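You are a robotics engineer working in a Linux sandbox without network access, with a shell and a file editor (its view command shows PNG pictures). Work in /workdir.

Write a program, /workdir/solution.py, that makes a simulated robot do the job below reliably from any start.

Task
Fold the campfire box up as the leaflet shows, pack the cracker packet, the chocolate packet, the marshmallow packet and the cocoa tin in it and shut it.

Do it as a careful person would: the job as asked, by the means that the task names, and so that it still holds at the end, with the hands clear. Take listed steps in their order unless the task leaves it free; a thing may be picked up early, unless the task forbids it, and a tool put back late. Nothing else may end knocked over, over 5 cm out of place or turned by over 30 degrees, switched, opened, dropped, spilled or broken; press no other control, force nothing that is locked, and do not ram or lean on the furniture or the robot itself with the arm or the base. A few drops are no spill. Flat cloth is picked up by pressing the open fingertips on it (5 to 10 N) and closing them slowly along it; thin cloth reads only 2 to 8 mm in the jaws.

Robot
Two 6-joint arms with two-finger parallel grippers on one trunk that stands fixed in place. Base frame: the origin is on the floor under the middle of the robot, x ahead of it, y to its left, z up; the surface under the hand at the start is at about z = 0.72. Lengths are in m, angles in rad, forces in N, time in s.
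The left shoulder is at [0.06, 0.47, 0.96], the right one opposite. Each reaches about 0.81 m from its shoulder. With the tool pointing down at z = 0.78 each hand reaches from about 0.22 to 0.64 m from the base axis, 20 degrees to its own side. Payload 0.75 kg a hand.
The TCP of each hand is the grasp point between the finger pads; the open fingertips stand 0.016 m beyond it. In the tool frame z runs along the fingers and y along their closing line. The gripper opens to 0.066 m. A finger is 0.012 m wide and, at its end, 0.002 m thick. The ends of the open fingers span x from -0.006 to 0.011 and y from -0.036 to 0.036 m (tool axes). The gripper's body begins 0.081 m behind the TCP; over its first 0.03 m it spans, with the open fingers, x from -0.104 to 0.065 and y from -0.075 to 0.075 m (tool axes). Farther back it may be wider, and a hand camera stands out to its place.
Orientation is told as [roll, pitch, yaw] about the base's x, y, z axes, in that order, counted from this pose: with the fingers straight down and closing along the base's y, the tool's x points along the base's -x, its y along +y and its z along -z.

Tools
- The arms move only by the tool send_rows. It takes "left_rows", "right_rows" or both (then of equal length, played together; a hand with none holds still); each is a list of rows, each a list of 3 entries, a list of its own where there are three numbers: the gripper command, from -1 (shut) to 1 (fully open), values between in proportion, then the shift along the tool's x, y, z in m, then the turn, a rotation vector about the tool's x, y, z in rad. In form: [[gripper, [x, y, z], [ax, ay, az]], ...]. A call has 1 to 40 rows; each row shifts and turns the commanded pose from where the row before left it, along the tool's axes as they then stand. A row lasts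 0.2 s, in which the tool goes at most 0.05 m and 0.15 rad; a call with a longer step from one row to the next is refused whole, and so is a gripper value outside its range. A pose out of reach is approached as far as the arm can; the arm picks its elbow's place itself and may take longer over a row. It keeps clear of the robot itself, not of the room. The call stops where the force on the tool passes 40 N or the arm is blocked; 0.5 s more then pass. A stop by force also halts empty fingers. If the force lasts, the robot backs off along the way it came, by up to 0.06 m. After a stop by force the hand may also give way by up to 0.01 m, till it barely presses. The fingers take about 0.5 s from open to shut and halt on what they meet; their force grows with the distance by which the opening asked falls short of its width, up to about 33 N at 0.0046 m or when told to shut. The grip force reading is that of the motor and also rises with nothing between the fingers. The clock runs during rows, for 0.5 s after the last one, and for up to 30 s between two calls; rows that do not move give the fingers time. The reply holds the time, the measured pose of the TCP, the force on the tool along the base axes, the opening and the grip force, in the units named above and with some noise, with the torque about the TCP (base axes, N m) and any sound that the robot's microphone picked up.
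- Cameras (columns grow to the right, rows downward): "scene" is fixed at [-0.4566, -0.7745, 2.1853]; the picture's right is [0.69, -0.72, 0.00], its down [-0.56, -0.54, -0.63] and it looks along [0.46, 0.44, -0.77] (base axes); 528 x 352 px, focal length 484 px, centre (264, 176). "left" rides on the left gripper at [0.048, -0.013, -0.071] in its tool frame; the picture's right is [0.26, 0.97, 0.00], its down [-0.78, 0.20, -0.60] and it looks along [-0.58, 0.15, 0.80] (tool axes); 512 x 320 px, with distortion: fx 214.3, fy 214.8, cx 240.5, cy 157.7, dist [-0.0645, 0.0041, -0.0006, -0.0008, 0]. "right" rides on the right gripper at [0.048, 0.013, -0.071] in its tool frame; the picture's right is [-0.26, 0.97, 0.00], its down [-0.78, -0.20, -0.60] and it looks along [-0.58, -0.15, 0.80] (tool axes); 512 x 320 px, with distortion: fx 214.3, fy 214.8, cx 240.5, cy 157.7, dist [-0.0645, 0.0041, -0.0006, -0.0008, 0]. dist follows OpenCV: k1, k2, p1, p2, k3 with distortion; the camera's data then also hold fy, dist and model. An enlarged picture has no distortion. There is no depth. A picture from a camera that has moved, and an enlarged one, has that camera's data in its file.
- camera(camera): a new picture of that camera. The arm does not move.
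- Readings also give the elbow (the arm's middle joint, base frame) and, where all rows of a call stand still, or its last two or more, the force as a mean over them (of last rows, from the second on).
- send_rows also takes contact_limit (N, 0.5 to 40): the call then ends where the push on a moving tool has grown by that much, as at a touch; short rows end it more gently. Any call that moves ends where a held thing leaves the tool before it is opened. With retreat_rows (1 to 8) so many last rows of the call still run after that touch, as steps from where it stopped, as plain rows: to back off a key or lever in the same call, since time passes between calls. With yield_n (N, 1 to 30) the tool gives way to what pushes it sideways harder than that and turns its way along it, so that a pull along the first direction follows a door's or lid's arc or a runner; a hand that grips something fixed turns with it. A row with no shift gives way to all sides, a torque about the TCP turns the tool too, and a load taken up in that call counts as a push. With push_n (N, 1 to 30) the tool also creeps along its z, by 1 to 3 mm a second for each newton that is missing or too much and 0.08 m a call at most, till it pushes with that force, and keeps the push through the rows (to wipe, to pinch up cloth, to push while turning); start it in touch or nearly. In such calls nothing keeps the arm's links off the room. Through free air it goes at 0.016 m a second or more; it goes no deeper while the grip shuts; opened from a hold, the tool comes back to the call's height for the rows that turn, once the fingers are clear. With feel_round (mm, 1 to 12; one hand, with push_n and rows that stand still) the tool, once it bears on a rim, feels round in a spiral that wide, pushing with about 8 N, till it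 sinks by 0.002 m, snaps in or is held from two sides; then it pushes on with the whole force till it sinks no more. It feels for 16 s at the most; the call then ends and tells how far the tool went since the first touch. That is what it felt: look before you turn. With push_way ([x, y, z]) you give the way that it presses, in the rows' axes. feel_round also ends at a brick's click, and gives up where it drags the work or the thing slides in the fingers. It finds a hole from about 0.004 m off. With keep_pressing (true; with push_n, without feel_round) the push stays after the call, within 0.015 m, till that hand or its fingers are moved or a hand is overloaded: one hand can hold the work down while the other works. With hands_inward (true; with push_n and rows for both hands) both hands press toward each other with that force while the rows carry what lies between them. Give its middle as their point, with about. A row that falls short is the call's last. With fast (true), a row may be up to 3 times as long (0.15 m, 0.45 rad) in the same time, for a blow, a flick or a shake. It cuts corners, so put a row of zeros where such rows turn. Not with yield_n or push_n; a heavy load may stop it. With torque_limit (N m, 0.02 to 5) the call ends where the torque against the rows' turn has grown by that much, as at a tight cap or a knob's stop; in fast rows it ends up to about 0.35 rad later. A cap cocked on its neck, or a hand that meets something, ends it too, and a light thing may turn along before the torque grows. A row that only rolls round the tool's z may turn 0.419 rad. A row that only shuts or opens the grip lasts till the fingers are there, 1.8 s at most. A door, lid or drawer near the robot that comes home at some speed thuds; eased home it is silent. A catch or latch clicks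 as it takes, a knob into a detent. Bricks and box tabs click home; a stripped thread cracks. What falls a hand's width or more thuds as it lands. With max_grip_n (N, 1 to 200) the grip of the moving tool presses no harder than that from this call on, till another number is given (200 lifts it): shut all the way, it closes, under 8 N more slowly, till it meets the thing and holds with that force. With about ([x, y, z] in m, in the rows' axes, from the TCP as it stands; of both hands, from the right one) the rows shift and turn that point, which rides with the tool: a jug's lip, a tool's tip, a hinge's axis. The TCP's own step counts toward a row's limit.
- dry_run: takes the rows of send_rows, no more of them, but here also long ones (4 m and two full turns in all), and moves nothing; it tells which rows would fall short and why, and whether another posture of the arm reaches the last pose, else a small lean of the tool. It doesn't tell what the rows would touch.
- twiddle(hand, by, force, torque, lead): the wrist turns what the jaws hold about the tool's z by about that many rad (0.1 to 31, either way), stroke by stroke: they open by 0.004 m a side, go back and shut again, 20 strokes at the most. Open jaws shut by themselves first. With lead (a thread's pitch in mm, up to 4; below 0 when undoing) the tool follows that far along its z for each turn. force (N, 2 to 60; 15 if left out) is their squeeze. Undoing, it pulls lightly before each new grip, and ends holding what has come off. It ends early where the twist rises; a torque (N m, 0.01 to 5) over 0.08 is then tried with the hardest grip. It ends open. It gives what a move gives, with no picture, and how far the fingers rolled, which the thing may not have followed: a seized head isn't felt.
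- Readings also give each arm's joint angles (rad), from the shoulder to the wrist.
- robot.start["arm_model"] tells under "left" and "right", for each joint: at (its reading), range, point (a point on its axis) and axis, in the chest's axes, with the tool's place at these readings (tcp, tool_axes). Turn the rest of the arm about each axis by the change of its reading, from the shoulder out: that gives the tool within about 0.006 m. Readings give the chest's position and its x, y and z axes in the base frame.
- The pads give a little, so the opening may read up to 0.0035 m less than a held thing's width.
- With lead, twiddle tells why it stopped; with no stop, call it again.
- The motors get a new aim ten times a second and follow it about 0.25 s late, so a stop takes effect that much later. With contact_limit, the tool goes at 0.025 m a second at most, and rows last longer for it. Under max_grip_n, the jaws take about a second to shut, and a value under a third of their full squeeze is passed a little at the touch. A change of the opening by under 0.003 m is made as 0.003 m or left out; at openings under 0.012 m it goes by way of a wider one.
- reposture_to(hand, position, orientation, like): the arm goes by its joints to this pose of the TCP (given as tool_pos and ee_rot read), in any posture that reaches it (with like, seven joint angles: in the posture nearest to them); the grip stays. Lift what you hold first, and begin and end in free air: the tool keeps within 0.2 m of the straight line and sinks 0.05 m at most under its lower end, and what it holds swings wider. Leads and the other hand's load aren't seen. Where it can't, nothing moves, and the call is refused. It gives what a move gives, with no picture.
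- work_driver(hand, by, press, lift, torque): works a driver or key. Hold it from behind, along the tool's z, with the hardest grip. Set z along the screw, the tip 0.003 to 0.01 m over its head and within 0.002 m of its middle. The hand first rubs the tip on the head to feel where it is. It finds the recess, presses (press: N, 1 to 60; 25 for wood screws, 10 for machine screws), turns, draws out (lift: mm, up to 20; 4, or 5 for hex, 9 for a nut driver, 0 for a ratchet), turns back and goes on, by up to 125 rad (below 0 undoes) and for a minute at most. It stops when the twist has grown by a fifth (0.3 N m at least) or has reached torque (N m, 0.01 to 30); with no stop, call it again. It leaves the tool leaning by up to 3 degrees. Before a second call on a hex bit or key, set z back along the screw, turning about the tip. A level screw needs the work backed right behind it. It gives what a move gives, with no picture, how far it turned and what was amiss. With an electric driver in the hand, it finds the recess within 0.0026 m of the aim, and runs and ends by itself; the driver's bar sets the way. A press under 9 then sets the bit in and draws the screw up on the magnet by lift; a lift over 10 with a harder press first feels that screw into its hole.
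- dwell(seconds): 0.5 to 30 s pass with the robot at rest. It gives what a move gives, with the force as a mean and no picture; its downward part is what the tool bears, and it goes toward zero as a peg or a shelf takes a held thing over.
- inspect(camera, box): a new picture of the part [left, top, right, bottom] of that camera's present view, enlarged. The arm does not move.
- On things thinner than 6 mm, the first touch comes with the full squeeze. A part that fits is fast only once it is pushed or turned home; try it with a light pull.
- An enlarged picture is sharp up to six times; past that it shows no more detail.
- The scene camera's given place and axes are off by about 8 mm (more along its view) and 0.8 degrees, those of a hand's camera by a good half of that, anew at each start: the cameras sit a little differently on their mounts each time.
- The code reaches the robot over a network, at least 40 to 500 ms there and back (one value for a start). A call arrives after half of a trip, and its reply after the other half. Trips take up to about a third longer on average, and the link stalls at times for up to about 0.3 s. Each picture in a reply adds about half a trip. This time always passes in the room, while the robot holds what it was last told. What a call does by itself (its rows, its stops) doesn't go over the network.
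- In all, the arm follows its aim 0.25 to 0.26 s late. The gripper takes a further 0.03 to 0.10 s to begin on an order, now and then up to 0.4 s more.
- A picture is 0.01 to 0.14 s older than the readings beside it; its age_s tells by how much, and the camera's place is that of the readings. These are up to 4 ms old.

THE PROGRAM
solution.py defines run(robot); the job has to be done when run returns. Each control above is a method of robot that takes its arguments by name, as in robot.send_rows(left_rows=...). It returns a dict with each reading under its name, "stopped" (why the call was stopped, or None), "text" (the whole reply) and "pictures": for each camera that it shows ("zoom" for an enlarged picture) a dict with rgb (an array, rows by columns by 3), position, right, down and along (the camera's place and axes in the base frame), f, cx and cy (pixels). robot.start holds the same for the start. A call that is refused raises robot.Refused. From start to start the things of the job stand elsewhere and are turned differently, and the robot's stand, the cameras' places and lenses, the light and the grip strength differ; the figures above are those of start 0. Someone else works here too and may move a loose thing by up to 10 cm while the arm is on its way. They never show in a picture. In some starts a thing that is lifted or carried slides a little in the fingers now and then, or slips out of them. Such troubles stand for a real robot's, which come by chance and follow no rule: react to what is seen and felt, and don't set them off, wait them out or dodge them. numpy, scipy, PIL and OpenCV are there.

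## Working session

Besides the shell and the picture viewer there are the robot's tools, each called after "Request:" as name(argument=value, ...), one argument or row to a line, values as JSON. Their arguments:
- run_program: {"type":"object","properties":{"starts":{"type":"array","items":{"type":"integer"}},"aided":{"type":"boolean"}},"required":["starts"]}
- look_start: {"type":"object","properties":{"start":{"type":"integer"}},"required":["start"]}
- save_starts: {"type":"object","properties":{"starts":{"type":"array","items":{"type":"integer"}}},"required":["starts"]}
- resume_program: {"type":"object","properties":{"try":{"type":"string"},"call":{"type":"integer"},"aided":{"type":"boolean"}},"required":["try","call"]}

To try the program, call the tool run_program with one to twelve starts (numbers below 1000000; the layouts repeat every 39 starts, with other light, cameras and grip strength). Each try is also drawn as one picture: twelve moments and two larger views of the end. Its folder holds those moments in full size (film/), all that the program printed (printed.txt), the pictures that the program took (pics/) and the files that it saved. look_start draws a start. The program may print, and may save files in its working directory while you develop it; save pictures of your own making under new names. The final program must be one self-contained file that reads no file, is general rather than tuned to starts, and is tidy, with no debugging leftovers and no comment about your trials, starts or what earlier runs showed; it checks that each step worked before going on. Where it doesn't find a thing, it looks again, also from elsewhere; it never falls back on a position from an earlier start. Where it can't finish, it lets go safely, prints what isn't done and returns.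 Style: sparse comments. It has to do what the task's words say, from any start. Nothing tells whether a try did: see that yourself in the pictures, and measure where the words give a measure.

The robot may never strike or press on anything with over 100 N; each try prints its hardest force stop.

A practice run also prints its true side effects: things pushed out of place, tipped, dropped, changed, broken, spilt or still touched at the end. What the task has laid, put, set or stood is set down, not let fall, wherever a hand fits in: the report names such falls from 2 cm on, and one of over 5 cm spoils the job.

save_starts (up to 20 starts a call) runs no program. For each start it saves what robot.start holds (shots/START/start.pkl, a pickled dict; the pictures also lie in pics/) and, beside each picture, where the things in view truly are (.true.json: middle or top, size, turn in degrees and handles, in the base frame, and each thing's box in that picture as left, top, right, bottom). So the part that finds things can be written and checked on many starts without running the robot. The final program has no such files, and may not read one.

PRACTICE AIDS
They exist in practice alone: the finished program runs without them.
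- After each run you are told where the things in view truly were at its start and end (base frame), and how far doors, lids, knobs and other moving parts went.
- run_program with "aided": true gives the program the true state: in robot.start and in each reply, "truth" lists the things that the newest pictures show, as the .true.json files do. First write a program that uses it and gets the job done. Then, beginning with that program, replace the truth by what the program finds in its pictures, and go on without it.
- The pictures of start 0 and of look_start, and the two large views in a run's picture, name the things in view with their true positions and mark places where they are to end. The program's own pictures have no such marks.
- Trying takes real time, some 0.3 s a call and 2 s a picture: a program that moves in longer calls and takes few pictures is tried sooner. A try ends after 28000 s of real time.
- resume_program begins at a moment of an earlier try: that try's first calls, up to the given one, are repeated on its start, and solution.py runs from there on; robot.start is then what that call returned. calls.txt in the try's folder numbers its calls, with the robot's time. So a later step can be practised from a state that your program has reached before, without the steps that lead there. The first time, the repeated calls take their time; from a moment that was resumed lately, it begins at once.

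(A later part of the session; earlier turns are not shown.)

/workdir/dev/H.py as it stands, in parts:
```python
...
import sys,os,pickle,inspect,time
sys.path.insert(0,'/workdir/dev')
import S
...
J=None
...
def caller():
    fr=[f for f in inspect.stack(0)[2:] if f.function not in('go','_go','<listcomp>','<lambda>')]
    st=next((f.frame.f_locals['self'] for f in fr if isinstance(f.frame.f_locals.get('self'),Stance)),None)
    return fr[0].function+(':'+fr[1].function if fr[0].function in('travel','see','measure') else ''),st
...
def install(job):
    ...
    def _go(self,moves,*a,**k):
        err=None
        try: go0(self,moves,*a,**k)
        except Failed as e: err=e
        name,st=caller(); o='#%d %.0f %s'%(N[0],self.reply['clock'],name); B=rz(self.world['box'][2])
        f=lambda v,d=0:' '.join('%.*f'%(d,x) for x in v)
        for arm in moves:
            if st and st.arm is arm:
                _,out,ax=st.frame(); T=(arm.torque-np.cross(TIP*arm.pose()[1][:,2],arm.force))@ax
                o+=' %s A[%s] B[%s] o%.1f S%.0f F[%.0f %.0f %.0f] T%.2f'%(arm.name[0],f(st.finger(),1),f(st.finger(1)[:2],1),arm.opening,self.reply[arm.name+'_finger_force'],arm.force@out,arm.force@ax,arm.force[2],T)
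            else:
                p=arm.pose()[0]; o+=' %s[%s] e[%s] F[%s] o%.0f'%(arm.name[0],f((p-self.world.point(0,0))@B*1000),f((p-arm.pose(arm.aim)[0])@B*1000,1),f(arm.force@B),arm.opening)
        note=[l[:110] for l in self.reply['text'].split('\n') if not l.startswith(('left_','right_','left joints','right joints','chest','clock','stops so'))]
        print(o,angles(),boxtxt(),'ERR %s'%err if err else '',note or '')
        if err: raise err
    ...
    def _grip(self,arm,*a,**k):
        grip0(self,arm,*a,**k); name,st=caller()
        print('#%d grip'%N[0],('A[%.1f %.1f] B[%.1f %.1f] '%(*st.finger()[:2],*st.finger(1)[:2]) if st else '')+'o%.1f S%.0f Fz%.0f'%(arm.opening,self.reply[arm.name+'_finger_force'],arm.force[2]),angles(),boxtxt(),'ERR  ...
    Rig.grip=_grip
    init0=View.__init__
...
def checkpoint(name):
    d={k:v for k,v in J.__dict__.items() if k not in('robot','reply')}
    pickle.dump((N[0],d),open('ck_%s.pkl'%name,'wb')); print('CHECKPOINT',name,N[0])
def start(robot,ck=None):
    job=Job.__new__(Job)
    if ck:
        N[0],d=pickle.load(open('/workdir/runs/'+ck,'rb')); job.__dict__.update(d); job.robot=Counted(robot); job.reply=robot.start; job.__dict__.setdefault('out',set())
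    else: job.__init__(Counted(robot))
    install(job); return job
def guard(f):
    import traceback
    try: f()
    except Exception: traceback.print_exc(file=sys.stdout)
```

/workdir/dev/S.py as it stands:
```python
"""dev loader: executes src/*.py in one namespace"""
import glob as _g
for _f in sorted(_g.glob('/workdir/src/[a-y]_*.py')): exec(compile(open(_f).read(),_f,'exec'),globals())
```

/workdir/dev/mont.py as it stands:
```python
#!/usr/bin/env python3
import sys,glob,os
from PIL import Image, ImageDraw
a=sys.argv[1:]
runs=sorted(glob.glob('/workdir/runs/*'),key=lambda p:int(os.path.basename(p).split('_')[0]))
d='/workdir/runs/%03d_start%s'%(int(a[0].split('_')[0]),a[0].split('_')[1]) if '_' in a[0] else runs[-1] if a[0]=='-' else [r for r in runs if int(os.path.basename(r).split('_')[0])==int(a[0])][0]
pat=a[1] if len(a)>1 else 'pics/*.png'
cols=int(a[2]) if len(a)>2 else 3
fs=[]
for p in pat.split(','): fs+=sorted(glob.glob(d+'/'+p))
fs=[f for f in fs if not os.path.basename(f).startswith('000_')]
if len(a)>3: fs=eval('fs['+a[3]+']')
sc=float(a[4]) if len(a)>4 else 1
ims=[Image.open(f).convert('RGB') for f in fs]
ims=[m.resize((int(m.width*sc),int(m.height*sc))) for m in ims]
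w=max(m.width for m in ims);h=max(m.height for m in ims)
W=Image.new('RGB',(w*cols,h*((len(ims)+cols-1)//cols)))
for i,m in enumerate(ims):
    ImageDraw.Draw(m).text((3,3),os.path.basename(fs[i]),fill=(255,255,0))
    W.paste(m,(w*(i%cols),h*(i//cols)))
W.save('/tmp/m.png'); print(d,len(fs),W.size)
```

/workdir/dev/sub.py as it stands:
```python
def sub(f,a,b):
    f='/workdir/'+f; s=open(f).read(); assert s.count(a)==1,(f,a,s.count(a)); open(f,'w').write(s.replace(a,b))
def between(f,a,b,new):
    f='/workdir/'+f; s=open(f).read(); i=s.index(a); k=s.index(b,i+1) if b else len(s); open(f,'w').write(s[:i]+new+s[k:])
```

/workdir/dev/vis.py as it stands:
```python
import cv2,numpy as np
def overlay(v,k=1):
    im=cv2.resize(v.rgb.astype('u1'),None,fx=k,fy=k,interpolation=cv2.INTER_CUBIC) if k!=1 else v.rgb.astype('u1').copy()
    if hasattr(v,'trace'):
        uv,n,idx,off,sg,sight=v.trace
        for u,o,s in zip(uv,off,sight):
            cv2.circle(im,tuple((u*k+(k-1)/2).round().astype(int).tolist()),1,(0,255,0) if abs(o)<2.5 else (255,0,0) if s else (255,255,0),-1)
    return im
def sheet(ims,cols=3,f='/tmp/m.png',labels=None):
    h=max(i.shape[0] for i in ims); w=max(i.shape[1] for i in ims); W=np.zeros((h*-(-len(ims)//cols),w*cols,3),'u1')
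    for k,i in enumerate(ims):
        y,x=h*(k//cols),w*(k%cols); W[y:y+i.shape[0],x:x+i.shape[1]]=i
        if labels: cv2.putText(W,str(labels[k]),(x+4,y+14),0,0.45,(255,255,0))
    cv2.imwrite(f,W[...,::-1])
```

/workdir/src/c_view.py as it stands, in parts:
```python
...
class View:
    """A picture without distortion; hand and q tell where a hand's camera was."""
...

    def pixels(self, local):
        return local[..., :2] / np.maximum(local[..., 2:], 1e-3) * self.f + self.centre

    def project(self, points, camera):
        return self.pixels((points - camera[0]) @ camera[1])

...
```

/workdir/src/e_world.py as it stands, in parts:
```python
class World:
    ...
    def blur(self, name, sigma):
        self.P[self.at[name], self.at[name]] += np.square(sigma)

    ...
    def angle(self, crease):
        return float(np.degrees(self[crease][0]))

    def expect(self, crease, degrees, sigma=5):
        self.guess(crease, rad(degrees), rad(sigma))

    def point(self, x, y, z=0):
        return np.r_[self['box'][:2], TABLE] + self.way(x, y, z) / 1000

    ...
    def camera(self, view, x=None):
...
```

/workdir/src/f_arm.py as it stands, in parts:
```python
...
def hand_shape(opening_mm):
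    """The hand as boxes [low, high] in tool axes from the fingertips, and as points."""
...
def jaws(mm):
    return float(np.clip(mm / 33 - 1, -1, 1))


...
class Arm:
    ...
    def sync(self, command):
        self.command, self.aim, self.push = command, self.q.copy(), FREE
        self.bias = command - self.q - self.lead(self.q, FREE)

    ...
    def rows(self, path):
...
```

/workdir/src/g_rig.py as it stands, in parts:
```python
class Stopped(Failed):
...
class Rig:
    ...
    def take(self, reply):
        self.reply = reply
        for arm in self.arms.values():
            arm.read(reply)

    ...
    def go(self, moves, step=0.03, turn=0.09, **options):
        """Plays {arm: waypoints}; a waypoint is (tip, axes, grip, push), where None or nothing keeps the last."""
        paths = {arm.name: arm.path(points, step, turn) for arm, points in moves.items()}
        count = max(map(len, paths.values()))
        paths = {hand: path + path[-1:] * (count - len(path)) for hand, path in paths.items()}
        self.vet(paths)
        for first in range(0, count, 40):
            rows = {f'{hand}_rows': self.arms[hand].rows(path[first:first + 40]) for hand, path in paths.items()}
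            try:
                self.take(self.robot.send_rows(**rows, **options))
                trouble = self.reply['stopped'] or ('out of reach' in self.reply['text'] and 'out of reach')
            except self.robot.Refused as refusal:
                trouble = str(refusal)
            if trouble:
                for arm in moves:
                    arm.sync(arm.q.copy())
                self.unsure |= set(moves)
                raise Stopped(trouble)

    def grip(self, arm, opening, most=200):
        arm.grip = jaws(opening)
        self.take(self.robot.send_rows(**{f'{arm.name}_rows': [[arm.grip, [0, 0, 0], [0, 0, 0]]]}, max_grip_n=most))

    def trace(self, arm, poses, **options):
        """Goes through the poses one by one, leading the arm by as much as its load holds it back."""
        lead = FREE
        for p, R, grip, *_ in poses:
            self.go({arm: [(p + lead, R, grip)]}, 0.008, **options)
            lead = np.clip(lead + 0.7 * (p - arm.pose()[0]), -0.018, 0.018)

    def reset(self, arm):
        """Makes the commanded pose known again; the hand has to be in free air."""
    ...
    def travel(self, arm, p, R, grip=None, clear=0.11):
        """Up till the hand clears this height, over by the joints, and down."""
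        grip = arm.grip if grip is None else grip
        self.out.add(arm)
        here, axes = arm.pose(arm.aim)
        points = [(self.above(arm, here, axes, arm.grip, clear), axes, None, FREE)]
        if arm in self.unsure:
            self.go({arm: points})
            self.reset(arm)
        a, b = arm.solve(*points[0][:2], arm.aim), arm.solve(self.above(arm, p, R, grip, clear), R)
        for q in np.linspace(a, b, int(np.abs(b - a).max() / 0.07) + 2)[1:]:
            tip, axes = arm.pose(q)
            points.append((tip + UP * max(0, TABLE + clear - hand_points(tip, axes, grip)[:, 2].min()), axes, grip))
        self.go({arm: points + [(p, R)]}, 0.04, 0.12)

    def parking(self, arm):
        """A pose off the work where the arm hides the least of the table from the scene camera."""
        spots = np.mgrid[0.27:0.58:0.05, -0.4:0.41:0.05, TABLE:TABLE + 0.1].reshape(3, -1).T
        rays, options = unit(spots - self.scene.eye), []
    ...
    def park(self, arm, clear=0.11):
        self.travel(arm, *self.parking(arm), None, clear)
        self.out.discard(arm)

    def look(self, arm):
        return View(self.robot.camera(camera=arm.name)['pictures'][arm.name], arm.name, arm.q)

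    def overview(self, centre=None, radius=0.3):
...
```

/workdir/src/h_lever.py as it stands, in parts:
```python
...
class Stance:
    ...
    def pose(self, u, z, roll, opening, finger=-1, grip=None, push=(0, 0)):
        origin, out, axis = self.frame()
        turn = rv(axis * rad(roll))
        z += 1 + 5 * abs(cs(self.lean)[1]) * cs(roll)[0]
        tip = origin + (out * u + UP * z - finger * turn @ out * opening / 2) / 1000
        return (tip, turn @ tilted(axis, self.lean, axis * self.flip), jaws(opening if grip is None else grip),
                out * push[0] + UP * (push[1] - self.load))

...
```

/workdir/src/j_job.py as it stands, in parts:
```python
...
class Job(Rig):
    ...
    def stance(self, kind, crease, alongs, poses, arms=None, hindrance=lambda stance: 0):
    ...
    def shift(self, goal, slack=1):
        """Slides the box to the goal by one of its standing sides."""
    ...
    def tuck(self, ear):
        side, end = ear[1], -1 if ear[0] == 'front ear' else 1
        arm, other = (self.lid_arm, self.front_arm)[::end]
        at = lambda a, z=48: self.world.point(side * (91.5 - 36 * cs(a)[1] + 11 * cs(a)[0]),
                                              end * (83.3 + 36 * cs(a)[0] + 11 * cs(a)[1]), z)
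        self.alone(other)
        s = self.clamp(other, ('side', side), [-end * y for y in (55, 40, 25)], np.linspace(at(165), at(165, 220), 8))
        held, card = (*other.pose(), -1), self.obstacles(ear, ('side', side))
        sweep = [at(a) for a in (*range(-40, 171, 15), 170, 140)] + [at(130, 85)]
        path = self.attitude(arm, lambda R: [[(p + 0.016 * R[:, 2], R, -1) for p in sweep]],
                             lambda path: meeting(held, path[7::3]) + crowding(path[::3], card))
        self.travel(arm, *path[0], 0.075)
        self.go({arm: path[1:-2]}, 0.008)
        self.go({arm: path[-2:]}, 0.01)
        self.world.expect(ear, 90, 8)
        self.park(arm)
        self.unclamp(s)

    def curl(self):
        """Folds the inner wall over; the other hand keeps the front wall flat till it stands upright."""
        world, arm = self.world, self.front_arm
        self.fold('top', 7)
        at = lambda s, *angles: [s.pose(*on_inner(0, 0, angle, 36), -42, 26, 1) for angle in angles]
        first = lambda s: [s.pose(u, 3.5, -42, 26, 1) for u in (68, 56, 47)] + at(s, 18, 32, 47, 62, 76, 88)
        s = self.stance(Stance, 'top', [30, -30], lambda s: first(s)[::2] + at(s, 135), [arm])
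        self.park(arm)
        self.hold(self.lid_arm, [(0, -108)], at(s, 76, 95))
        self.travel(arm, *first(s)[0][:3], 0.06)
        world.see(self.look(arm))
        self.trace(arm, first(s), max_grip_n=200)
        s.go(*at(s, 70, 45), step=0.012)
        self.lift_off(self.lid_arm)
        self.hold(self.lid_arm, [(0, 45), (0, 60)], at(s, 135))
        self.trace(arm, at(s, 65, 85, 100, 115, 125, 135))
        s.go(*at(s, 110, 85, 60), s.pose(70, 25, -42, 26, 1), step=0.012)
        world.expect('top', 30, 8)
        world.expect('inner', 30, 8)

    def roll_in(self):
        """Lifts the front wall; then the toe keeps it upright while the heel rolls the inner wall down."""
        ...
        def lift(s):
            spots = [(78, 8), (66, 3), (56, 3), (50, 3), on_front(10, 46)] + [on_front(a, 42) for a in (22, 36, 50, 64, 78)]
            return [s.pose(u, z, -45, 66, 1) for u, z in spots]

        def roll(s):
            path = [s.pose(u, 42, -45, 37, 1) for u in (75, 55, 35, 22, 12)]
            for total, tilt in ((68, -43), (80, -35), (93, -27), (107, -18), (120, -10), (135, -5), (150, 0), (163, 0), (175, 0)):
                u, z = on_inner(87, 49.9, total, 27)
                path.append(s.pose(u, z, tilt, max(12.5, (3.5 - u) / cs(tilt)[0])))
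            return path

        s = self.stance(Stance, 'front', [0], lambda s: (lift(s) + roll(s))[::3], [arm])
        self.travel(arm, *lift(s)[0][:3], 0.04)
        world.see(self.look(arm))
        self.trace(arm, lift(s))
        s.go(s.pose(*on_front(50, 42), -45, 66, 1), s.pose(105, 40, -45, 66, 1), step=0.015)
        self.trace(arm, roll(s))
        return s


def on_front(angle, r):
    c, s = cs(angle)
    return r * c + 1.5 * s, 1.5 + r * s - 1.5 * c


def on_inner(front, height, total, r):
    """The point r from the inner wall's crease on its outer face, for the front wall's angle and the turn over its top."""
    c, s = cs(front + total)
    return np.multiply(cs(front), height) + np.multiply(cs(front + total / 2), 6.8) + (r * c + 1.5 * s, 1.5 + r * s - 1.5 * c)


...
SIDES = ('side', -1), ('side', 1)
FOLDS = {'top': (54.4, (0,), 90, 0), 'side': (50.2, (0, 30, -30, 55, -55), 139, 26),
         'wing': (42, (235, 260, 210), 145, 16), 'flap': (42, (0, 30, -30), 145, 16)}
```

```bash
cd /workdir; dev/ov; dev/o | grep -B1 flatten | head -30
```

```text
  VIEW 129 right ok n108 0.99 ls=67 | ls=68 b[3 -1 -0]
#152 307 flatten r A[-48.1 10.1 14.4] B[-22.7 16.6] o26.2 S6 F[3 0 27] T0.69 lbe=-27 lfe=-27 ls=148 b[4 1 -0]  
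#154 329 let_go r A[-49.0 6.8 13.7] B[-25.1 12.6] o24.6 S2 F[2 -2 6] T0.03 lbe=-71 lfe=-71 ls=159 b[5 1 -0] ERR stopped in row 1 (right hand): the held thing left the tool; the commanded pose is now t
  VIEW 159 right BAD n112 0.85 ls=87 lfe=-6 lbe=-6 | lbe=-40 lfe=-40 ls=96 b[13 2 -0]
  VIEW 159 right ok n112 0.85 ls=82 lfe=-6 lbe=-6 | lbe=-40 lfe=-40 ls=96 b[4 -0 -1]
#177 360 flatten r A[-57.9 3.5 14.0] B[-16.4 13.8] o42.8 S0 F[3 0 30] T-0.09 lbe=-40 lfe=-40 ls=144 b[6 1 -1]  
  VIEW 182 right ok n125 0.91 ls=85 lfe=-6 lbe=-6 | lbe=-40 lfe=-40 ls=96 b[4 -0 -0]
CHECKPOINT s1 182
  VIEW 184 right ok n110 0.92 ls=96 lfe=-6 lbe=-7 | lbe=-40 lfe=-40 ls=96 b[4 -1 -0]
  VIEW 189 right ok n89 0.92 ls=95 lfe=-6 lbe=-7 | lbe=-40 lfe=-40 ls=91 b[4 -2 0]
  VIEW 191 right ok n92 0.94 ls=95 lfe=-6 lbe=-7 | lfe=-40 ls=91 b[3 -4 0]
#206 grip A[-7.6 3.9] B[34.3 25.1] o46.9 S0 Fz19 lbe=-40 lfe=-40 ls=91 rs=12 b[2 -5 -1] 
  VIEW 210 right ok n95 0.98 ls=95 lfe=-6 lbe=-7 rs=10 | lfe=-40 ls=91 rs=12 b[4 -0 -1]
#226 grip A[-5.8 5.3] B[30.5 33.6] o46.0 S6 Fz12 lbe=-40 lfe=-40 ls=91 rs=49 b[-2 -0 -1] 
  VIEW 230 right ok n89 0.99 ls=95 lfe=-6 lbe=-7 rs=27 | lfe=-40 ls=91 rs=24 b[2 -3 0]
#255 grip A[-12.3 4.9] B[20.3 31.0] o41.8 S12 Fz18 lbe=-40 lfe=-40 ls=91 rs=64 b[-7 -4 -1] 
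  VIEW 259 right ok n83 0.99 ls=95 lfe=-6 lbe=-7 rs=35 rfe=-6 rbe=-2 | lbe=-40 ls=91 rs=35 b[4 1 0]
#283 grip A[-15.2 4.7] B[-6.4 11.6] o11.2 S2 Fz14 lbe=-40 lfe=-40 ls=91 rs=123 b[2 -0 0] 
  VIEW 287 right ok n82 0.99 ls=95 lfe=-6 lbe=-7 rs=70 rfe=-6 | lbe=-40 ls=91 rs=69 b[3 -5 0]
#305 grip A[-40.6 6.5] B[-21.6 21.2] o24.0 S3 Fz3 lbe=-40 lfe=-40 ls=91 rbe=-10 rfe=-9 rs=139 b[2 -5 0] ERR stopped in row 1 (right hand): the held thing left the tool; the commanded pose is now the m
#309 612 flatten r A[-44.9 10.7 13.8] B[-21.2 16.5] o24.4 S4 F[-2 5 22] T0.44 lbe=-40 lfe=-40 ls=91 rbe=-10 rfe=-10 rs=141 b[-0 -5 -1]  
  VIEW 314 right ok n93 1.00 ls=95 lfe=-6 lbe=-7 rs=91 rfe=-6 rbe=-12 | lbe=-40 ls=91 rbe=-12 rfe=-12 rs=88 b[0 -0 0]
CHECKPOINT s2 314
#148 grip A[-40.9 4.4] B[-20.8 20.1] o25.5 S3 Fz22 lbe=-9 lfe=-9 ls=139 b[4 1 -0] 
#149 304 flatten r A[-44.4 4.7 29.9] B[-21.5 17.9] o26.4 S7 F[-0 4 16] T0.53 lbe=-15 lfe=-15 ls=144 b[4 1 -0]  
#150 305 flatten r A[-46.8 7.2 22.3] B[-22.1 17.3] o26.7 S8 F[3 0 24] T0.67 lbe=-19 lfe=-19 ls=146 b[4 1 -0]  
#151 306 flatten r A[-48.0 9.5 16.3] B[-22.6 16.9] o26.4 S7 F[3 -1 26] T0.68 lbe=-24 lfe=-24 ls=147 b[4 1 -0]  
#152 307 flatten r A[-48.1 10.1 14.4] B[-22.7 16.6] o26.2 S6 F[3 0 27] T0.69 lbe=-27 lfe=-27 ls=148 b[4 1 -0]  
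--
#173 grip A[-55.9 4.2] B[-19.4 30.7] o45.1 S0 Fz20 lbe=-40 lfe=-40 ls=126 b[4 -0 -1] 
#174 355 flatten r A[-57.9 4.2 29.8] B[-18.3 26.9] o45.7 S0 F[-0 3 14] T0.12 lbe=-40 lfe=-40 ls=126 b[6 1 -1]  
#175 357 flatten r A[-57.7 3.9 22.4] B[-15.4 21.3] o45.7 S0 F[2 2 20] T0.11 lbe=-40 lfe=-40 ls=128 b[6 1 -1]  
#176 358 flatten r A[-57.7 3.8 15.7] B[-16.7 15.4] o42.6 S0 F[2 2 22] T-0.09 lbe=-40 lfe=-40 ls=142 b[6 1 -1]  
#177 360 flatten r A[-57.9 3.5 14.0] B[-16.4 13.8] o42.8 S0 F[3 0 30] T-0.09 lbe=-40 lfe=-40 ls=144 b[6 1 -1]  
--
#305 grip A[-40.6 6.5] B[-21.6 21.2] o24.0 S3 Fz3 lbe=-40 lfe=-40 ls=91 rbe=-10 rfe=-9 rs=139 b[2 -5 0] ERR stopped in row 1 (right hand): the held thing left the tool; the commanded pose is now the m
#306 609 flatten r A[-40.7 9.0 30.5] B[-20.0 21.2] o24.0 S3 F[1 2 2] T0.15 lbe=-40 lfe=-40 ls=91 rbe=-4 rfe=-4 rs=136 b[2 -5 0]  
#307 610 flatten r A[-44.2 10.6 21.9] B[-21.8 19.6] o24.1 S3 F[-1 3 12] T0.23 lbe=-40 lfe=-40 ls=91 rbe=-4 rfe=-4 rs=138 b[-0 -5 -1]  
#308 611 flatten r A[-44.9 10.9 15.9] B[-21.3 17.6] o24.6 S4 F[1 2 18] T0.32 lbe=-40 lfe=-40 ls=91 rbe=-6 rfe=-6 rs=140 b[-0 -5 -1]  
#309 612 flatten r A[-44.9 10.7 13.8] B[-21.2 16.5] o24.4 S4 F[-2 5 22] T0.44 lbe=-40 lfe=-40 ls=91 rbe=-10 rfe=-10 rs=141 b[-0 -5 -1]  
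```

```bash
cd /workdir
cat > /tmp/e.py <<'E'
import sys; sys.path.insert(0,'/workdir/dev')
from sub import *
sub('src/j_job.py',"139, 26)","139, 21)")
between('src/g_rig.py',"        for first in range(0, count, 40):","    def trace(self","""        for first in range(0, count, 40):
            self.send(moves, {f'{hand}_rows': self.arms[hand].rows(path[first:first + 40]) for hand, path in paths.items()}, options)

    def send(self, arms, rows, options):
        try:
            self.take(self.robot.send_rows(**rows, **options))
            trouble = self.reply['stopped'] or ('out of reach' in self.reply['text'] and 'out of reach')
        except self.robot.Refused as refusal:
            trouble = str(refusal)
        if trouble:
            for arm in arms:
                arm.sync(arm.q.copy())
            self.unsure |= set(arms)
            raise Stopped(trouble)

    def grip(self, arm, opening, most=200):
        arm.grip = jaws(opening)
        self.send([arm], {f'{arm.name}_rows': [[arm.grip, [0, 0, 0], [0, 0, 0]]]}, {'max_grip_n': most})

""")
sub('dev/H.py',"""        grip0(self,arm,*a,**k); name,st=caller()
""","""        err=None
        try: grip0(self,arm,*a,**k)
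        except Failed as e: err=e
        name,st=caller()
""")
sub('dev/H.py',"""'ERR '+self.reply['stopped'] if self.reply['stopped'] else '')
""","""'ERR %s'%err if err else '',notes() or '')
        if err: raise err
""")
sub('dev/H.py',"N=[0]\n","""N=[0]
def notes(): return [l[:110] for l in J.reply['text'].split('\\n') if not l.startswith(('left_','right_','left joints','right joints','chest','clock','stops so'))]
""")
sub('src/j_job.py',"(*range(-40, 171, 15), 170, 140)","(*np.linspace(self.world.angle(ear) - 30, 170, 15), 170, 140)")
sub('src/j_job.py',"[(0, 45), (0, 60)]","[(0, 62), (0, 50)]")
between('src/j_job.py',"        def roll(s):","def on_front","""        def roll(s):
            path = [s.pose(u, 42, -45, 37, 1) for u in (75, 55, 35, 22, 12)]
            for total, tilt in ((68, -43), (80, -35), (93, -27), (107, -18), (120, -10), (135, -5), (150, 0), (163, 0), (175, 0)):
                u, z = on_inner(90, 49.9, total, 27)
                path.append(s.pose(u, z, tilt, max(12.5, (2 - u) / cs(tilt)[0])))
            return path

        s = self.stance(Stance, 'front', [0], lambda s: (lift(s) + roll(s))[::3], [arm])
        self.travel(arm, *lift(s)[0][:3], 0.04)
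        world.see(self.look(arm))
        self.trace(arm, lift(s))
        s.go(s.pose(*on_front(50, 42), -45, 66, 1), s.pose(105, 40, -45, 66, 1), step=0.015)
        self.trace(arm, roll(s))
        s.go(s.pose(-3.4, 20, 0, 12.5, 0))
        self.grip(arm, 0)
        return s


""")
E
python3 /tmp/e.py; cat > solution.py <<'E'
import sys,os; sys.path.insert(0,'/workdir/dev')
import H
from H import *
def run(robot):
    j=start(robot,'062_start2/ck_s2.pkl'); guard(lambda:job(j))
def job(j):
    w=j.world
    for e in ('front ear','back ear'): w.expect((e,-1),-40,4)
    w.expect(('side',-1),91,4)
    j.shift(np.array([0.395,-0.01,0])); checkpoint('mid')
    for e in (('front ear',-1),('front ear',1),('back ear',1),('back ear',-1)):
        j.tuck(e)
    for a in j.arms.values(): j.park(a)
    j.world.blur('box',[0.005,0.005,0.03])
    j.world.see(j.overview(j.world.point(0,0),0.25)); checkpoint('ears')
    j.curl(); checkpoint('curl')
    s=j.roll_in(); checkpoint('roll')
    j.overview(j.world.point(0,-80),0.12)
    s.go(s.pose(-3.4,22,0,35,0),s.pose(-3.4,80,0,35,0)); j.look(s.arm)
E
python3 -c "import sys; sys.path.insert(0,'dev'); import H"
```

```text
(no output)
```

Request:
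resume_program(
  try="062_start2",
  call=314,
  aided=true,
)

```text
start 2: the program ran to its end; ended at 749 s after 47 calls; force stops 0; side effects: none; picture: runs/063_start2/film.png
truly, at the start (base frame, m): campfire box middle [0.41, -0.009, 0.721], turned -7.0 degrees; cracker packet middle [0.58, -0.298, 0.734], turned 128.0 degrees; campfire box inside top [0.411, -0.008, 0.723], turned -7.0 degrees; chocolate packet middle [0.45, -0.364, 0.729], turned -122.0 degrees; marshmallow packet middle [0.596, 0.399, 0.734], turned -98.0 degrees; cocoa tin middle [0.402, 0.413, 0.734], turned 51.0 degrees; campfire box lid flap middle [0.448, 0.309, 0.721], turned to 0.0 degrees (shut 90.0, open 0.0); campfire box lid middle [0.436, 0.207, 0.721], turned to 0.0 degrees (shut 90.0, open 0.0); campfire box left lid wing middle [0.331, 0.223, 0.721], turned to 0.0 degrees (shut 90.0, open 0.0); campfire box left front ear middle [0.282, -0.107, 0.721], turned to -0.0 degrees (shut 90.0, open 0.0); campfire box right lid wing middle [0.542, 0.198, 0.721], turned to 0.0 degrees (shut 90.0, open 0.0); campfire box wall top middle [0.394, -0.149, 0.721], turned to -0.0 degrees (shut 90.0, open 0.0); campfire box front wall middle [0.398, -0.12, 0.721], turned to -0.0 degrees (shut 90.0, open 0.0); campfire box inner wall middle [0.391, -0.176, 0.721], turned to -0.0 degrees (shut 90.0, open 0.0); campfire box back wall middle [0.423, 0.102, 0.721], turned to -0.0 degrees (shut 90.0, open 0.0); campfire box left side middle [0.295, 0.004, 0.721], turned to 0.0 degrees (shut 90.0, open 0.0)
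truly, at the end (base frame, m): campfire box middle [0.37, -0.115, 0.722], turned -3.0 degrees; cracker packet middle [0.58, -0.298, 0.734], turned 128.0 degrees; campfire box inside top [0.37, -0.114, 0.723], turned -3.0 degrees; chocolate packet middle [0.45, -0.364, 0.729], turned -122.0 degrees; marshmallow packet middle [0.596, 0.399, 0.734], turned -98.0 degrees; cocoa tin middle [0.402, 0.413, 0.734], turned 51.0 degrees; campfire box left side middle [0.278, -0.111, 0.747], turned to 90.2 degrees (shut 90.0, open 0.0); campfire box left back ear middle [0.265, -0.006, 0.747], turned to -40.2 degrees (shut 90.0, open 0.0); campfire box back wall middle [0.375, -0.004, 0.722], turned to -0.2 degrees (shut 90.0, open 0.0); campfire box left front ear middle [0.258, -0.219, 0.747], turned to -31.8 degrees (shut 90.0, open 0.0); campfire box left lid wing middle [0.273, 0.111, 0.722], turned to 0.0 degrees (shut 90.0, open 0.0); campfire box front wall middle [0.365, -0.227, 0.722], turned to 0.2 degrees (shut 90.0, open 0.0); campfire box right side middle [0.462, -0.12, 0.747], turned to 87.6 degrees (shut 90.0, open 0.0); campfire box right back ear middle [0.473, -0.009, 0.746], turned to -12.2 degrees (shut 90.0, open 0.0); campfire box lid middle [0.379, 0.103, 0.721], turned to 0.1 degrees (shut 90.0, open 0.0); campfire box wall top middle [0.363, -0.255, 0.722], turned to -0.0 degrees (shut 90.0, open 0.0)
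truly, parts that move: campfire box lid flap turns from 90 (shut) to 0 (open) degrees: 0 at the start, 0 to 0 on the way, 0 at the end; campfire box lid turns from 90 (shut) to 0 (open) degrees: 0 at the start, 0 to 0.1 on the way, 0.1 at the end; campfire box left lid wing turns from 90 (shut) to 0 (open) degrees: 0 at the start, 0 to 0 on the way, 0 at the end; campfire box left front ear turns from 90 (shut) to 0 (open) degrees: -0 at the start, -71.5 to -0 on the way, -31.8 at the end; campfire box right lid wing turns from 90 (shut) to 0 (open) degrees: 0 at the start, 0 to 0.2 on the way, 0.2 at the end; campfire box wall top turns from 90 (shut) to 0 (open) degrees: -0 at the start, -0 to -0 on the way, -0 at the end; campfire box front wall turns from 90 (shut) to 0 (open) degrees: -0 at the start, -0 to 0.2 on the way, 0.2 at the end; campfire box inner wall turns from 90 (shut) to 0 (open) degrees: -0 at the start, -0 to -0 on the way, -0 at the end
```

```bash
cd /workdir; dev/ov; dev/o | sed -n '/CHECKPOINT curl/,$p' | cut -c1-170
```

```text
  VIEW 316 right BAD n78 0.82 ls=91 lfe=-40 lbe=-40 rs=91 rfe=-6 rbe=-12 | lbe=-40 lfe=-40 ls=91 rbe=-12 rfe=-12 rs=88 b[0 -0 0]
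  VIEW 316 right BAD n78 0.82 ls=91 lfe=-40 lbe=-40 rs=91 rfe=-6 rbe=-12 | lbe=-40 lfe=-40 ls=91 rbe=-12 rfe=-12 rs=88 b[0 -0 0]
  VIEW 316 right ok n78 0.82 ls=91 lfe=-40 lbe=-40 rs=89 rfe=-6 rbe=-13 | lbe=-40 lfe=-40 ls=91 rbe=-12 rfe=-12 rs=88 b[3 -0 0]
  VIEW 321 right BAD n19 0.19 ls=91 lfe=-40 lbe=-40 rs=89 rfe=-6 rbe=-13 | lbe=-40 lfe=-40 ls=91 rbe=-12 rs=88 b[-23 -106 -2]
  VIEW 321 right BAD n25 0.22 ls=91 lfe=-40 lbe=-40 rs=89 rfe=-6 rbe=-13 | lbe=-40 lfe=-40 ls=91 rbe=-12 rs=88 b[-23 -106 -2]
  VIEW 321 right ok n116 0.97 ls=92 lfe=-40 lbe=-39 rs=89 rfe=-6 rbe=-12 | lbe=-40 lfe=-40 ls=91 rbe=-12 rs=88 b[3 0 0]
  VIEW 323 right ok n70 0.91 ls=88 lfe=-40 lbe=-39 rs=89 rfe=-6 rbe=-12 | lbe=-40 lfe=-40 ls=91 rbe=-12 rfe=-12 rs=88 b[2 -1 0]
  VIEW 328 right BAD n17 0.17 ls=88 lfe=-40 lbe=-39 rs=89 rfe=-6 rbe=-12 | lbe=-40 lfe=-40 ls=91 rbe=-12 rs=88 b[-23 -106 -2]
  VIEW 328 right BAD n22 0.20 ls=88 lfe=-40 lbe=-39 rs=89 rfe=-6 rbe=-12 | lbe=-40 lfe=-40 ls=91 rbe=-12 rs=88 b[-23 -106 -2]
  VIEW 328 right ok n118 0.93 ls=89 lfe=-40 lbe=-39 rs=89 rfe=-6 rbe=-12 | lbe=-40 lfe=-40 ls=91 rbe=-12 rs=88 b[3 -1 0]
  VIEW 330 right BAD n80 0.82 ls=89 lfe=-40 lbe=-39 rs=89 rfe=-6 rbe=-12 | lbe=-40 lfe=-40 ls=91 rbe=-12 rfe=-12 rs=88 b[3 -1 0]
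  VIEW 330 right BAD n80 0.82 ls=89 lfe=-40 lbe=-39 rs=89 rfe=-6 rbe=-12 | lbe=-40 lfe=-40 ls=91 rbe=-12 rfe=-12 rs=88 b[3 -1 0]
  VIEW 330 right ok n80 0.82 ls=89 lfe=-40 lbe=-39 rs=89 rfe=-6 rbe=-12 | lbe=-40 lfe=-40 ls=91 rbe=-12 rfe=-12 rs=88 b[3 -2 0]
  VIEW 335 right BAD n21 0.20 ls=89 lfe=-40 lbe=-39 rs=89 rfe=-6 rbe=-12 | lbe=-40 lfe=-40 ls=91 rbe=-12 rs=88 b[-23 -106 -2]
  VIEW 335 right BAD n25 0.21 ls=89 lfe=-40 lbe=-39 rs=89 rfe=-6 rbe=-12 | lbe=-40 lfe=-40 ls=91 rbe=-12 rs=88 b[-23 -106 -2]
  VIEW 335 right ok n119 0.92 ls=93 lfe=-40 lbe=-39 rs=89 rfe=-6 rbe=-12 | lbe=-40 lfe=-40 ls=91 rbe=-12 rs=88 b[2 -0 0]
  VIEW 337 right BAD n76 0.85 ls=93 lfe=-40 lbe=-39 rs=89 rfe=-6 rbe=-12 | lbe=-40 lfe=-40 ls=91 rbe=-12 rfe=-12 rs=88 b[2 -0 0]
  VIEW 337 right ok n76 0.85 ls=92 lfe=-40 lbe=-39 rs=89 rfe=-6 rbe=-12 | lbe=-40 lfe=-40 ls=91 rbe=-12 rfe=-12 rs=88 b[3 -2 0]
  VIEW 342 right BAD n23 0.21 ls=92 lfe=-40 lbe=-39 rs=89 rfe=-6 rbe=-12 | lbe=-40 lfe=-40 ls=91 rbe=-12 rs=88 b[-23 -106 -2]
  VIEW 342 right BAD n28 0.24 ls=92 lfe=-40 lbe=-39 rs=89 rfe=-6 rbe=-12 | lbe=-40 lfe=-40 ls=91 rbe=-12 rs=88 b[-23 -106 -2]
  VIEW 342 right ok n121 0.93 ls=90 lfe=-40 lbe=-39 rs=89 rfe=-6 rbe=-12 | lbe=-40 lfe=-40 ls=91 rbe=-12 rs=88 b[2 -1 0]
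  VIEW 344 right BAD n77 0.78 ls=90 lfe=-40 lbe=-39 rs=89 rfe=-6 rbe=-12 | lbe=-40 lfe=-40 ls=91 rbe=-12 rfe=-12 rs=88 b[2 -1 0]
  VIEW 344 right BAD n77 0.76 ls=90 lfe=-40 lbe=-39 rs=89 rfe=-6 rbe=-12 | lbe=-40 lfe=-40 ls=91 rbe=-12 rfe=-12 rs=88 b[2 -1 0]
  VIEW 344 right BAD n77 0.76 ls=90 lfe=-40 lbe=-39 rs=89 rfe=-6 rbe=-12 | lbe=-40 lfe=-40 ls=91 rbe=-12 rfe=-12 rs=88 b[2 -1 0]
  VIEW 346 scene ok n277 0.99 ls=90 lfe=-41 lbe=-39 rs=89 rfe=-12 rbe=-12 | lbe=-40 lfe=-40 ls=91 b[3 -2 0]
  VIEW 347 scene ok n283 0.99 ls=90 lfe=-41 lbe=-39 rs=89 rfe=-12 rbe=-12 | lbe=-40 lfe=-40 ls=91 b[3 -2 0]
  VIEW 349 right BAD n78 0.78 ls=90 lfe=-41 lbe=-39 rs=89 rfe=-12 rbe=-12 | lbe=-40 lfe=-40 ls=91 rbe=-12 rfe=-12 rs=88 b[3 -2 0]
  VIEW 349 right BAD n79 0.78 ls=90 lfe=-41 lbe=-39 rs=89 rfe=-12 rbe=-12 | lbe=-40 lfe=-40 ls=91 rbe=-12 rfe=-12 rs=88 b[3 -2 0]
  VIEW 349 right BAD n79 0.78 ls=90 lfe=-41 lbe=-39 rs=89 rfe=-12 rbe=-12 | lbe=-40 lfe=-40 ls=91 rbe=-12 rfe=-12 rs=88 b[3 -2 0]
  VIEW 351 scene ok n276 0.99 ls=90 lfe=-41 lbe=-39 rs=88 rfe=-12 rbe=-12 | lbe=-40 lfe=-40 ls=91 b[3 -2 0]
  VIEW 352 scene ok n284 0.99 ls=90 lfe=-41 lbe=-39 rs=88 rfe=-12 rbe=-12 | lbe=-40 lfe=-40 ls=91 b[3 -2 0]
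CHECKPOINT mid 352
  VIEW 354 left ok n102 0.99 ls=91 lfe=-41 lbe=-39 rs=88 rfe=-12 rbe=-12 | lbe=-40 lfe=-40 ls=91 rbe=-12 rs=88 b[3 -0 0]
  File "/workdir/dev/H.py", line 80, in guard
  File "solution.py", line 5, in <lambda>
  File "solution.py", line 12, in job
  File "/workdir/src/j_job.py", line 211, in tuck
  File "/workdir/src/j_job.py", line 192, in clamp
  File "/workdir/src/j_job.py", line 50, in stance
  File "/workdir/src/h_lever.py", line 16, in roomiest
    raise Failed('no pose within reach')
S.Failed: no pose within reach
```

```bash
cd /workdir; dev/o | sed -n 1,18p | cut -c1-190; python3 dev/mont.py - 'ov/316*,ov/321*,ov/344*' 3
```

```text
#315 645 travel:shift r[-80 10 98] e[10.1 9.9 21.9] F[5 9 -3] o30 lbe=-40 lfe=-40 ls=91 rbe=-12 rfe=-12 rs=88 b[0 -0 0]  
  VIEW 316 right BAD n78 0.82 ls=91 lfe=-40 lbe=-40 rs=91 rfe=-6 rbe=-12 | lbe=-40 lfe=-40 ls=91 rbe=-12 rfe=-12 rs=88 b[0 -0 0]
  VIEW 316 right BAD n78 0.82 ls=91 lfe=-40 lbe=-40 rs=91 rfe=-6 rbe=-12 | lbe=-40 lfe=-40 ls=91 rbe=-12 rfe=-12 rs=88 b[0 -0 0]
  VIEW 316 right ok n78 0.82 ls=91 lfe=-40 lbe=-40 rs=89 rfe=-6 rbe=-13 | lbe=-40 lfe=-40 ls=91 rbe=-12 rfe=-12 rs=88 b[3 -0 0]
#317 648 shift r[-79 11 58] e[11.5 11.3 22.6] F[2 1 3] o30 lbe=-40 lfe=-40 ls=91 rbe=-12 rfe=-12 rs=88 b[3 -0 0]  
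#318 650 shift r[-80 10 55] e[10.6 9.7 20.2] F[-1 -2 2] o0 lbe=-40 lfe=-40 ls=91 rbe=-12 rfe=-12 rs=88 b[3 -0 0]  
#319 653 shift r[-59 113 62] e[9.6 9.9 27.2] F[-4 -8 2] o0 lbe=-40 lfe=-40 ls=91 rbe=-12 rs=88 b[3 -0 0]  
#320 655 withdraw r[-53 121 136] e[6.8 9.2 28.2] F[0 0 -5] o25 lbe=-40 lfe=-40 ls=91 rbe=-12 rs=88 b[3 -0 0]  
  VIEW 321 right BAD n19 0.19 ls=91 lfe=-40 lbe=-40 rs=89 rfe=-6 rbe=-13 | lbe=-40 lfe=-40 ls=91 rbe=-12 rs=88 b[-23 -106 -2]
  VIEW 321 right BAD n25 0.22 ls=91 lfe=-40 lbe=-40 rs=89 rfe=-6 rbe=-13 | lbe=-40 lfe=-40 ls=91 rbe=-12 rs=88 b[-23 -106 -2]
  VIEW 321 right ok n116 0.97 ls=92 lfe=-40 lbe=-39 rs=89 rfe=-6 rbe=-12 | lbe=-40 lfe=-40 ls=91 rbe=-12 rs=88 b[3 0 0]
#322 659 travel:shift r[-81 10 98] e[8.7 9.7 21.4] F[4 8 -3] o30 lbe=-40 lfe=-40 ls=91 rbe=-12 rfe=-12 rs=88 b[3 0 0]  
  VIEW 323 right ok n70 0.91 ls=88 lfe=-40 lbe=-39 rs=89 rfe=-6 rbe=-12 | lbe=-40 lfe=-40 ls=91 rbe=-12 rfe=-12 rs=88 b[2 -1 0]
#324 661 shift r[-79 11 58] e[12.4 10.8 23.3] F[1 1 3] o30 lbe=-40 lfe=-40 ls=91 rbe=-12 rfe=-12 rs=88 b[2 -1 0]  
#325 663 shift r[-79 10 57] e[11.9 9.7 21.7] F[-0 0 2] o0 lbe=-40 lfe=-40 ls=91 rbe=-12 rfe=-12 rs=88 b[2 -1 0]  
#326 666 shift r[-60 114 62] e[9.2 11.5 26.8] F[-4 -10 1] o0 lbe=-40 lfe=-40 ls=91 rbe=-12 rs=88 b[2 -1 0]  
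#327 668 withdraw r[-55 122 135] e[6.4 8.4 27.8] F[1 -0 -5] o25 lbe=-40 lfe=-40 ls=91 rbe=-12 rs=88 b[2 -1 0]  
  VIEW 328 right BAD n17 0.17 ls=88 lfe=-40 lbe=-39 rs=89 rfe=-6 rbe=-12 | lbe=-40 lfe=-40 ls=91 rbe=-12 rs=88 b[-23 -106 -2]
/workdir/runs/063_start2 3 (1716, 360)
```

View /tmp/m.png

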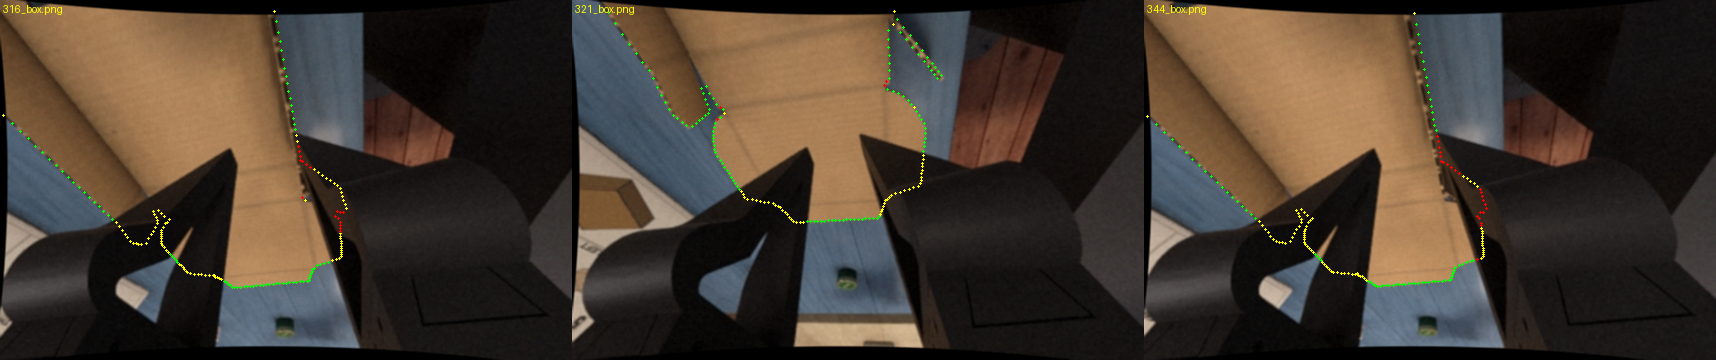

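```bash
cd /workdir; cat > /tmp/e.py <<'E'
import sys; sys.path.insert(0,'/workdir/dev')
from sub import *
sub('src/g_rig.py',"""        self.go({arm: points + [(p, R)]}, 0.04, 0.12)
""","""        self.go({arm: points + [(p, R)]}, 0.04, 0.12)
        if np.linalg.norm(arm.pose()[0] - p) > 0.009:
            self.reset(arm)
            self.go({arm: [(p + UP * 0.01, R), (p, R)]}, 0.01)
""")
sub('src/g_rig.py',"""        return View(self.robot.camera(camera=arm.name)['pictures'][arm.name], arm.name, arm.q)
""","""        view = View(self.robot.camera(camera=arm.name)['pictures'][arm.name], arm.name, arm.q)
        if arm.name in self.world.mount:
            view.mask_fingers(self.world.mount[arm.name], hand_shape(round(arm.opening))[0][4:] + (TIP_X, 0, 0))
        return view
""")
sub('src/c_view.py',"""    def pixels(self, local):""","""    def mask_fingers(self, mount, boxes):
        mask = np.zeros(self.rgb.shape[:2], 'u1')
        for box in boxes:
            corners = np.stack(np.meshgrid(*box.T), -1).reshape(-1, 3)
            corners[:, 2] = corners[:, 2].clip(-0.07)
            cv2.fillConvexPoly(mask, cv2.convexHull(np.int32(self.project(corners, mount).clip(-2000, 2000))), 1)
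        self.rgb[mask > 0] = 0

    def pixels(self, local):""")
E
python3 /tmp/e.py; sed -i "s/j=start(robot,'062_start2\/ck_s2.pkl');/j=start(robot,'062_start2\/ck_s2.pkl'); j.unsure|=set(j.arms.values());/" solution.py; python3 -c "import sys; sys.path.insert(0,'dev'); import H"
```

```text
(no output)
```

Request:
resume_program(
  try="062_start2",
  call=314,
  aided=true,
)

```text
start 2: the program ran to its end; ended at 875 s after 79 calls; force stops 0; side effects: campfire left side is still touched; campfire left front ear is still touched; picture: runs/064_start2/film.png
truly, at the start (base frame, m): campfire box middle [0.41, -0.009, 0.721], turned -7.0 degrees; cracker packet middle [0.58, -0.298, 0.734], turned 128.0 degrees; campfire box inside top [0.411, -0.008, 0.723], turned -7.0 degrees; chocolate packet middle [0.45, -0.364, 0.729], turned -122.0 degrees; marshmallow packet middle [0.596, 0.399, 0.734], turned -98.0 degrees; cocoa tin middle [0.402, 0.413, 0.734], turned 51.0 degrees; campfire box lid flap middle [0.448, 0.309, 0.721], turned to 0.0 degrees (shut 90.0, open 0.0); campfire box lid middle [0.436, 0.207, 0.721], turned to 0.0 degrees (shut 90.0, open 0.0); campfire box left lid wing middle [0.331, 0.223, 0.721], turned to 0.0 degrees (shut 90.0, open 0.0); campfire box left front ear middle [0.282, -0.107, 0.721], turned to -0.0 degrees (shut 90.0, open 0.0); campfire box right lid wing middle [0.542, 0.198, 0.721], turned to 0.0 degrees (shut 90.0, open 0.0); campfire box wall top middle [0.394, -0.149, 0.721], turned to -0.0 degrees (shut 90.0, open 0.0); campfire box front wall middle [0.398, -0.12, 0.721], turned to -0.0 degrees (shut 90.0, open 0.0); campfire box inner wall middle [0.391, -0.176, 0.721], turned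 to -0.0 degrees (shut 90.0, open 0.0); campfire box back wall middle [0.423, 0.102, 0.721], turned to -0.0 degrees (shut 90.0, open 0.0); campfire box left side middle [0.295, 0.004, 0.721], turned to 0.0 degrees (shut 90.0, open 0.0)
truly, at the end (base frame, m): campfire box middle [0.407, -0.011, 0.722], turned 0.0 degrees; cracker packet middle [0.58, -0.298, 0.734], turned 128.0 degrees; campfire box inside top [0.407, -0.009, 0.723], turned 0.0 degrees; chocolate packet middle [0.45, -0.364, 0.729], turned -122.0 degrees; marshmallow packet middle [0.596, 0.399, 0.734], turned -98.0 degrees; cocoa tin middle [0.402, 0.413, 0.734], turned 51.0 degrees; campfire box front wall middle [0.408, -0.122, 0.722], turned to 0.3 degrees (shut 90.0, open 0.0); campfire box wall top middle [0.408, -0.151, 0.722], turned to 3.0 degrees (shut 90.0, open 0.0); campfire box left front ear middle [0.336, -0.093, 0.755], turned to 92.5 degrees (shut 90.0, open 0.0); campfire box inner wall middle [0.408, -0.178, 0.727], turned to 8.3 degrees (shut 90.0, open 0.0); campfire box right front ear middle [0.47, -0.093, 0.748], turned to 89.8 degrees (shut 90.0, open 0.0); campfire box left side middle [0.307, -0.011, 0.745], turned to 71.3 degrees (shut 90.0, open 0.0); campfire box right side middle [0.499, -0.01, 0.747], turned to 88.1 degrees (shut 90.0, open 0.0); campfire box left back ear middle [0.333, 0.074, 0.754], turned to 85.1 degrees (shut 90.0, open 0.0); campfire box right back ear middle [0.47, 0.073, 0.748], turned to 89.4 degrees (shut 90.0, open 0.0); campfire box back wall middle [0.406, 0.101, 0.722], turned to 0.0 degrees (shut 90.0, open 0.0)
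truly, parts that move: campfire box lid flap turns from 90 (shut) to 0 (open) degrees: 0 at the start, 0 to 0 on the way, 0 at the end; campfire box lid turns from 90 (shut) to 0 (open) degrees: 0 at the start, 0 to 0.2 on the way, 0 at the end; campfire box left lid wing turns from 90 (shut) to 0 (open) degrees: 0 at the start, 0 to 0 on the way, 0 at the end; campfire box left front ear turns from 90 (shut) to 0 (open) degrees: -0 at the start, -39.8 to 163.7 on the way, 92.5 at the end; campfire box right lid wing turns from 90 (shut) to 0 (open) degrees: 0 at the start, 0 to 0.2 on the way, 0.2 at the end; campfire box wall top turns from 90 (shut) to 0 (open) degrees: -0 at the start, -0 to 15.7 on the way, 3 at the end; campfire box front wall turns from 90 (shut) to 0 (open) degrees: -0 at the start, -0.1 to 0.3 on the way, 0.3 at the end; campfire box inner wall turns from 90 (shut) to 0 (open) degrees: -0 at the start, -0 to 25.5 on the way, 8.3 at the end
```

```bash
cd /workdir; dev/ov | cut -c1-170; dev/o | sed -n '/CHECKPOINT curl/,$p' | sed 's/l[bf]e=[0-9-]* //;s/r[b]e=[0-9-]* //' | cut -c1-170
```

```text
  VIEW 318 right ok n59 1.00 ls=91 lfe=-40 lbe=-40 rs=90 rfe=-6 rbe=-13 | lbe=-40 lfe=-40 ls=91 rbe=-12 rfe=-12 rs=88 b[4 0 0]
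  VIEW 323 right ok n47 1.00 ls=91 lfe=-40 lbe=-40 rs=89 rfe=-6 rbe=-13 | lbe=-40 lfe=-40 ls=91 rbe=-12 rfe=-12 rs=88 b[3 -2 -1]
CHECKPOINT mid 323
  VIEW 328 left ok n85 0.99 ls=90 lfe=-40 lbe=-40 rs=89 rfe=-6 rbe=-13 | lbe=-40 lfe=-40 ls=91 rs=88 b[3 0 -1]
  VIEW 337 left ok n53 0.95 ls=90 lfe=90 lbe=-39 rs=91 rfe=-6 rbe=-12 | lfe=84 ls=90 rbe=-12 rfe=-12 rs=88 b[3 1 0]
  VIEW 347 right ok n52 0.95 ls=90 lfe=90 lbe=-40 rs=91 rfe=90 rbe=-12 | lfe=84 ls=90 rbe=-12 rfe=90 rs=88 b[3 -0 1]
  VIEW 356 right ok n34 1.00 ls=90 lfe=90 lbe=-40 rs=90 rfe=89 rbe=90 | lbe=-40 lfe=84 ls=90 rbe=90 rfe=90 rs=88 b[4 -2 -0]
  VIEW 366 scene ok n276 0.99 ls=90 lfe=90 lbe=90 rs=88 rfe=91 rbe=90 | lbe=85 lfe=84 ls=90 b[3 -0 -0]
CHECKPOINT ears 366
  VIEW 368 right ok n39 1.00 ls=90 lfe=90 lbe=90 rs=88 rfe=91 rbe=90 | lbe=85 lfe=84 ls=90 rbe=90 rfe=90 rs=88 b[4 -1 -0]
#386 grip A[-0.7 4.3] B[41.9 32.8] o51.3 S9 Fz26 iw=26 lbe=85 lfe=84 ls=90 rbe=90 rfe=90 rs=88 wt=14 b[4 -1 -0]  
  VIEW 390 right ok n38 1.00 top=9 ls=90 lfe=90 lbe=90 rs=88 rfe=91 rbe=90 | iw=8 lbe=85 lfe=84 ls=90 rbe=90 rfe=90 rs=88 wt=3 b[6 0 -1]
#393 875 travel:curl r[-330 -193 231] e[-0.8 -2.4 1.5] F[-0 4 -0] o66 iw=8 lbe=85 lfe=92 ls=71 rbe=89 rfe=90 rs=88 wt=3 b[8 -1 0] ERR the hands would meet 
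  File "/workdir/dev/H.py", line 80, in guard
  File "solution.py", line 5, in <lambda>
  File "solution.py", line 16, in job
  File "/workdir/src/j_job.py", line 232, in curl
  File "/workdir/src/g_rig.py", line 91, in travel
  File "/workdir/dev/H.py", line 41, in _go
  File "/workdir/dev/H.py", line 29, in _go
  File "/workdir/src/g_rig.py", line 34, in go
  File "/workdir/src/g_rig.py", line 21, in vet
    raise Failed('the hands would meet')
S.Failed: the hands would meet
```

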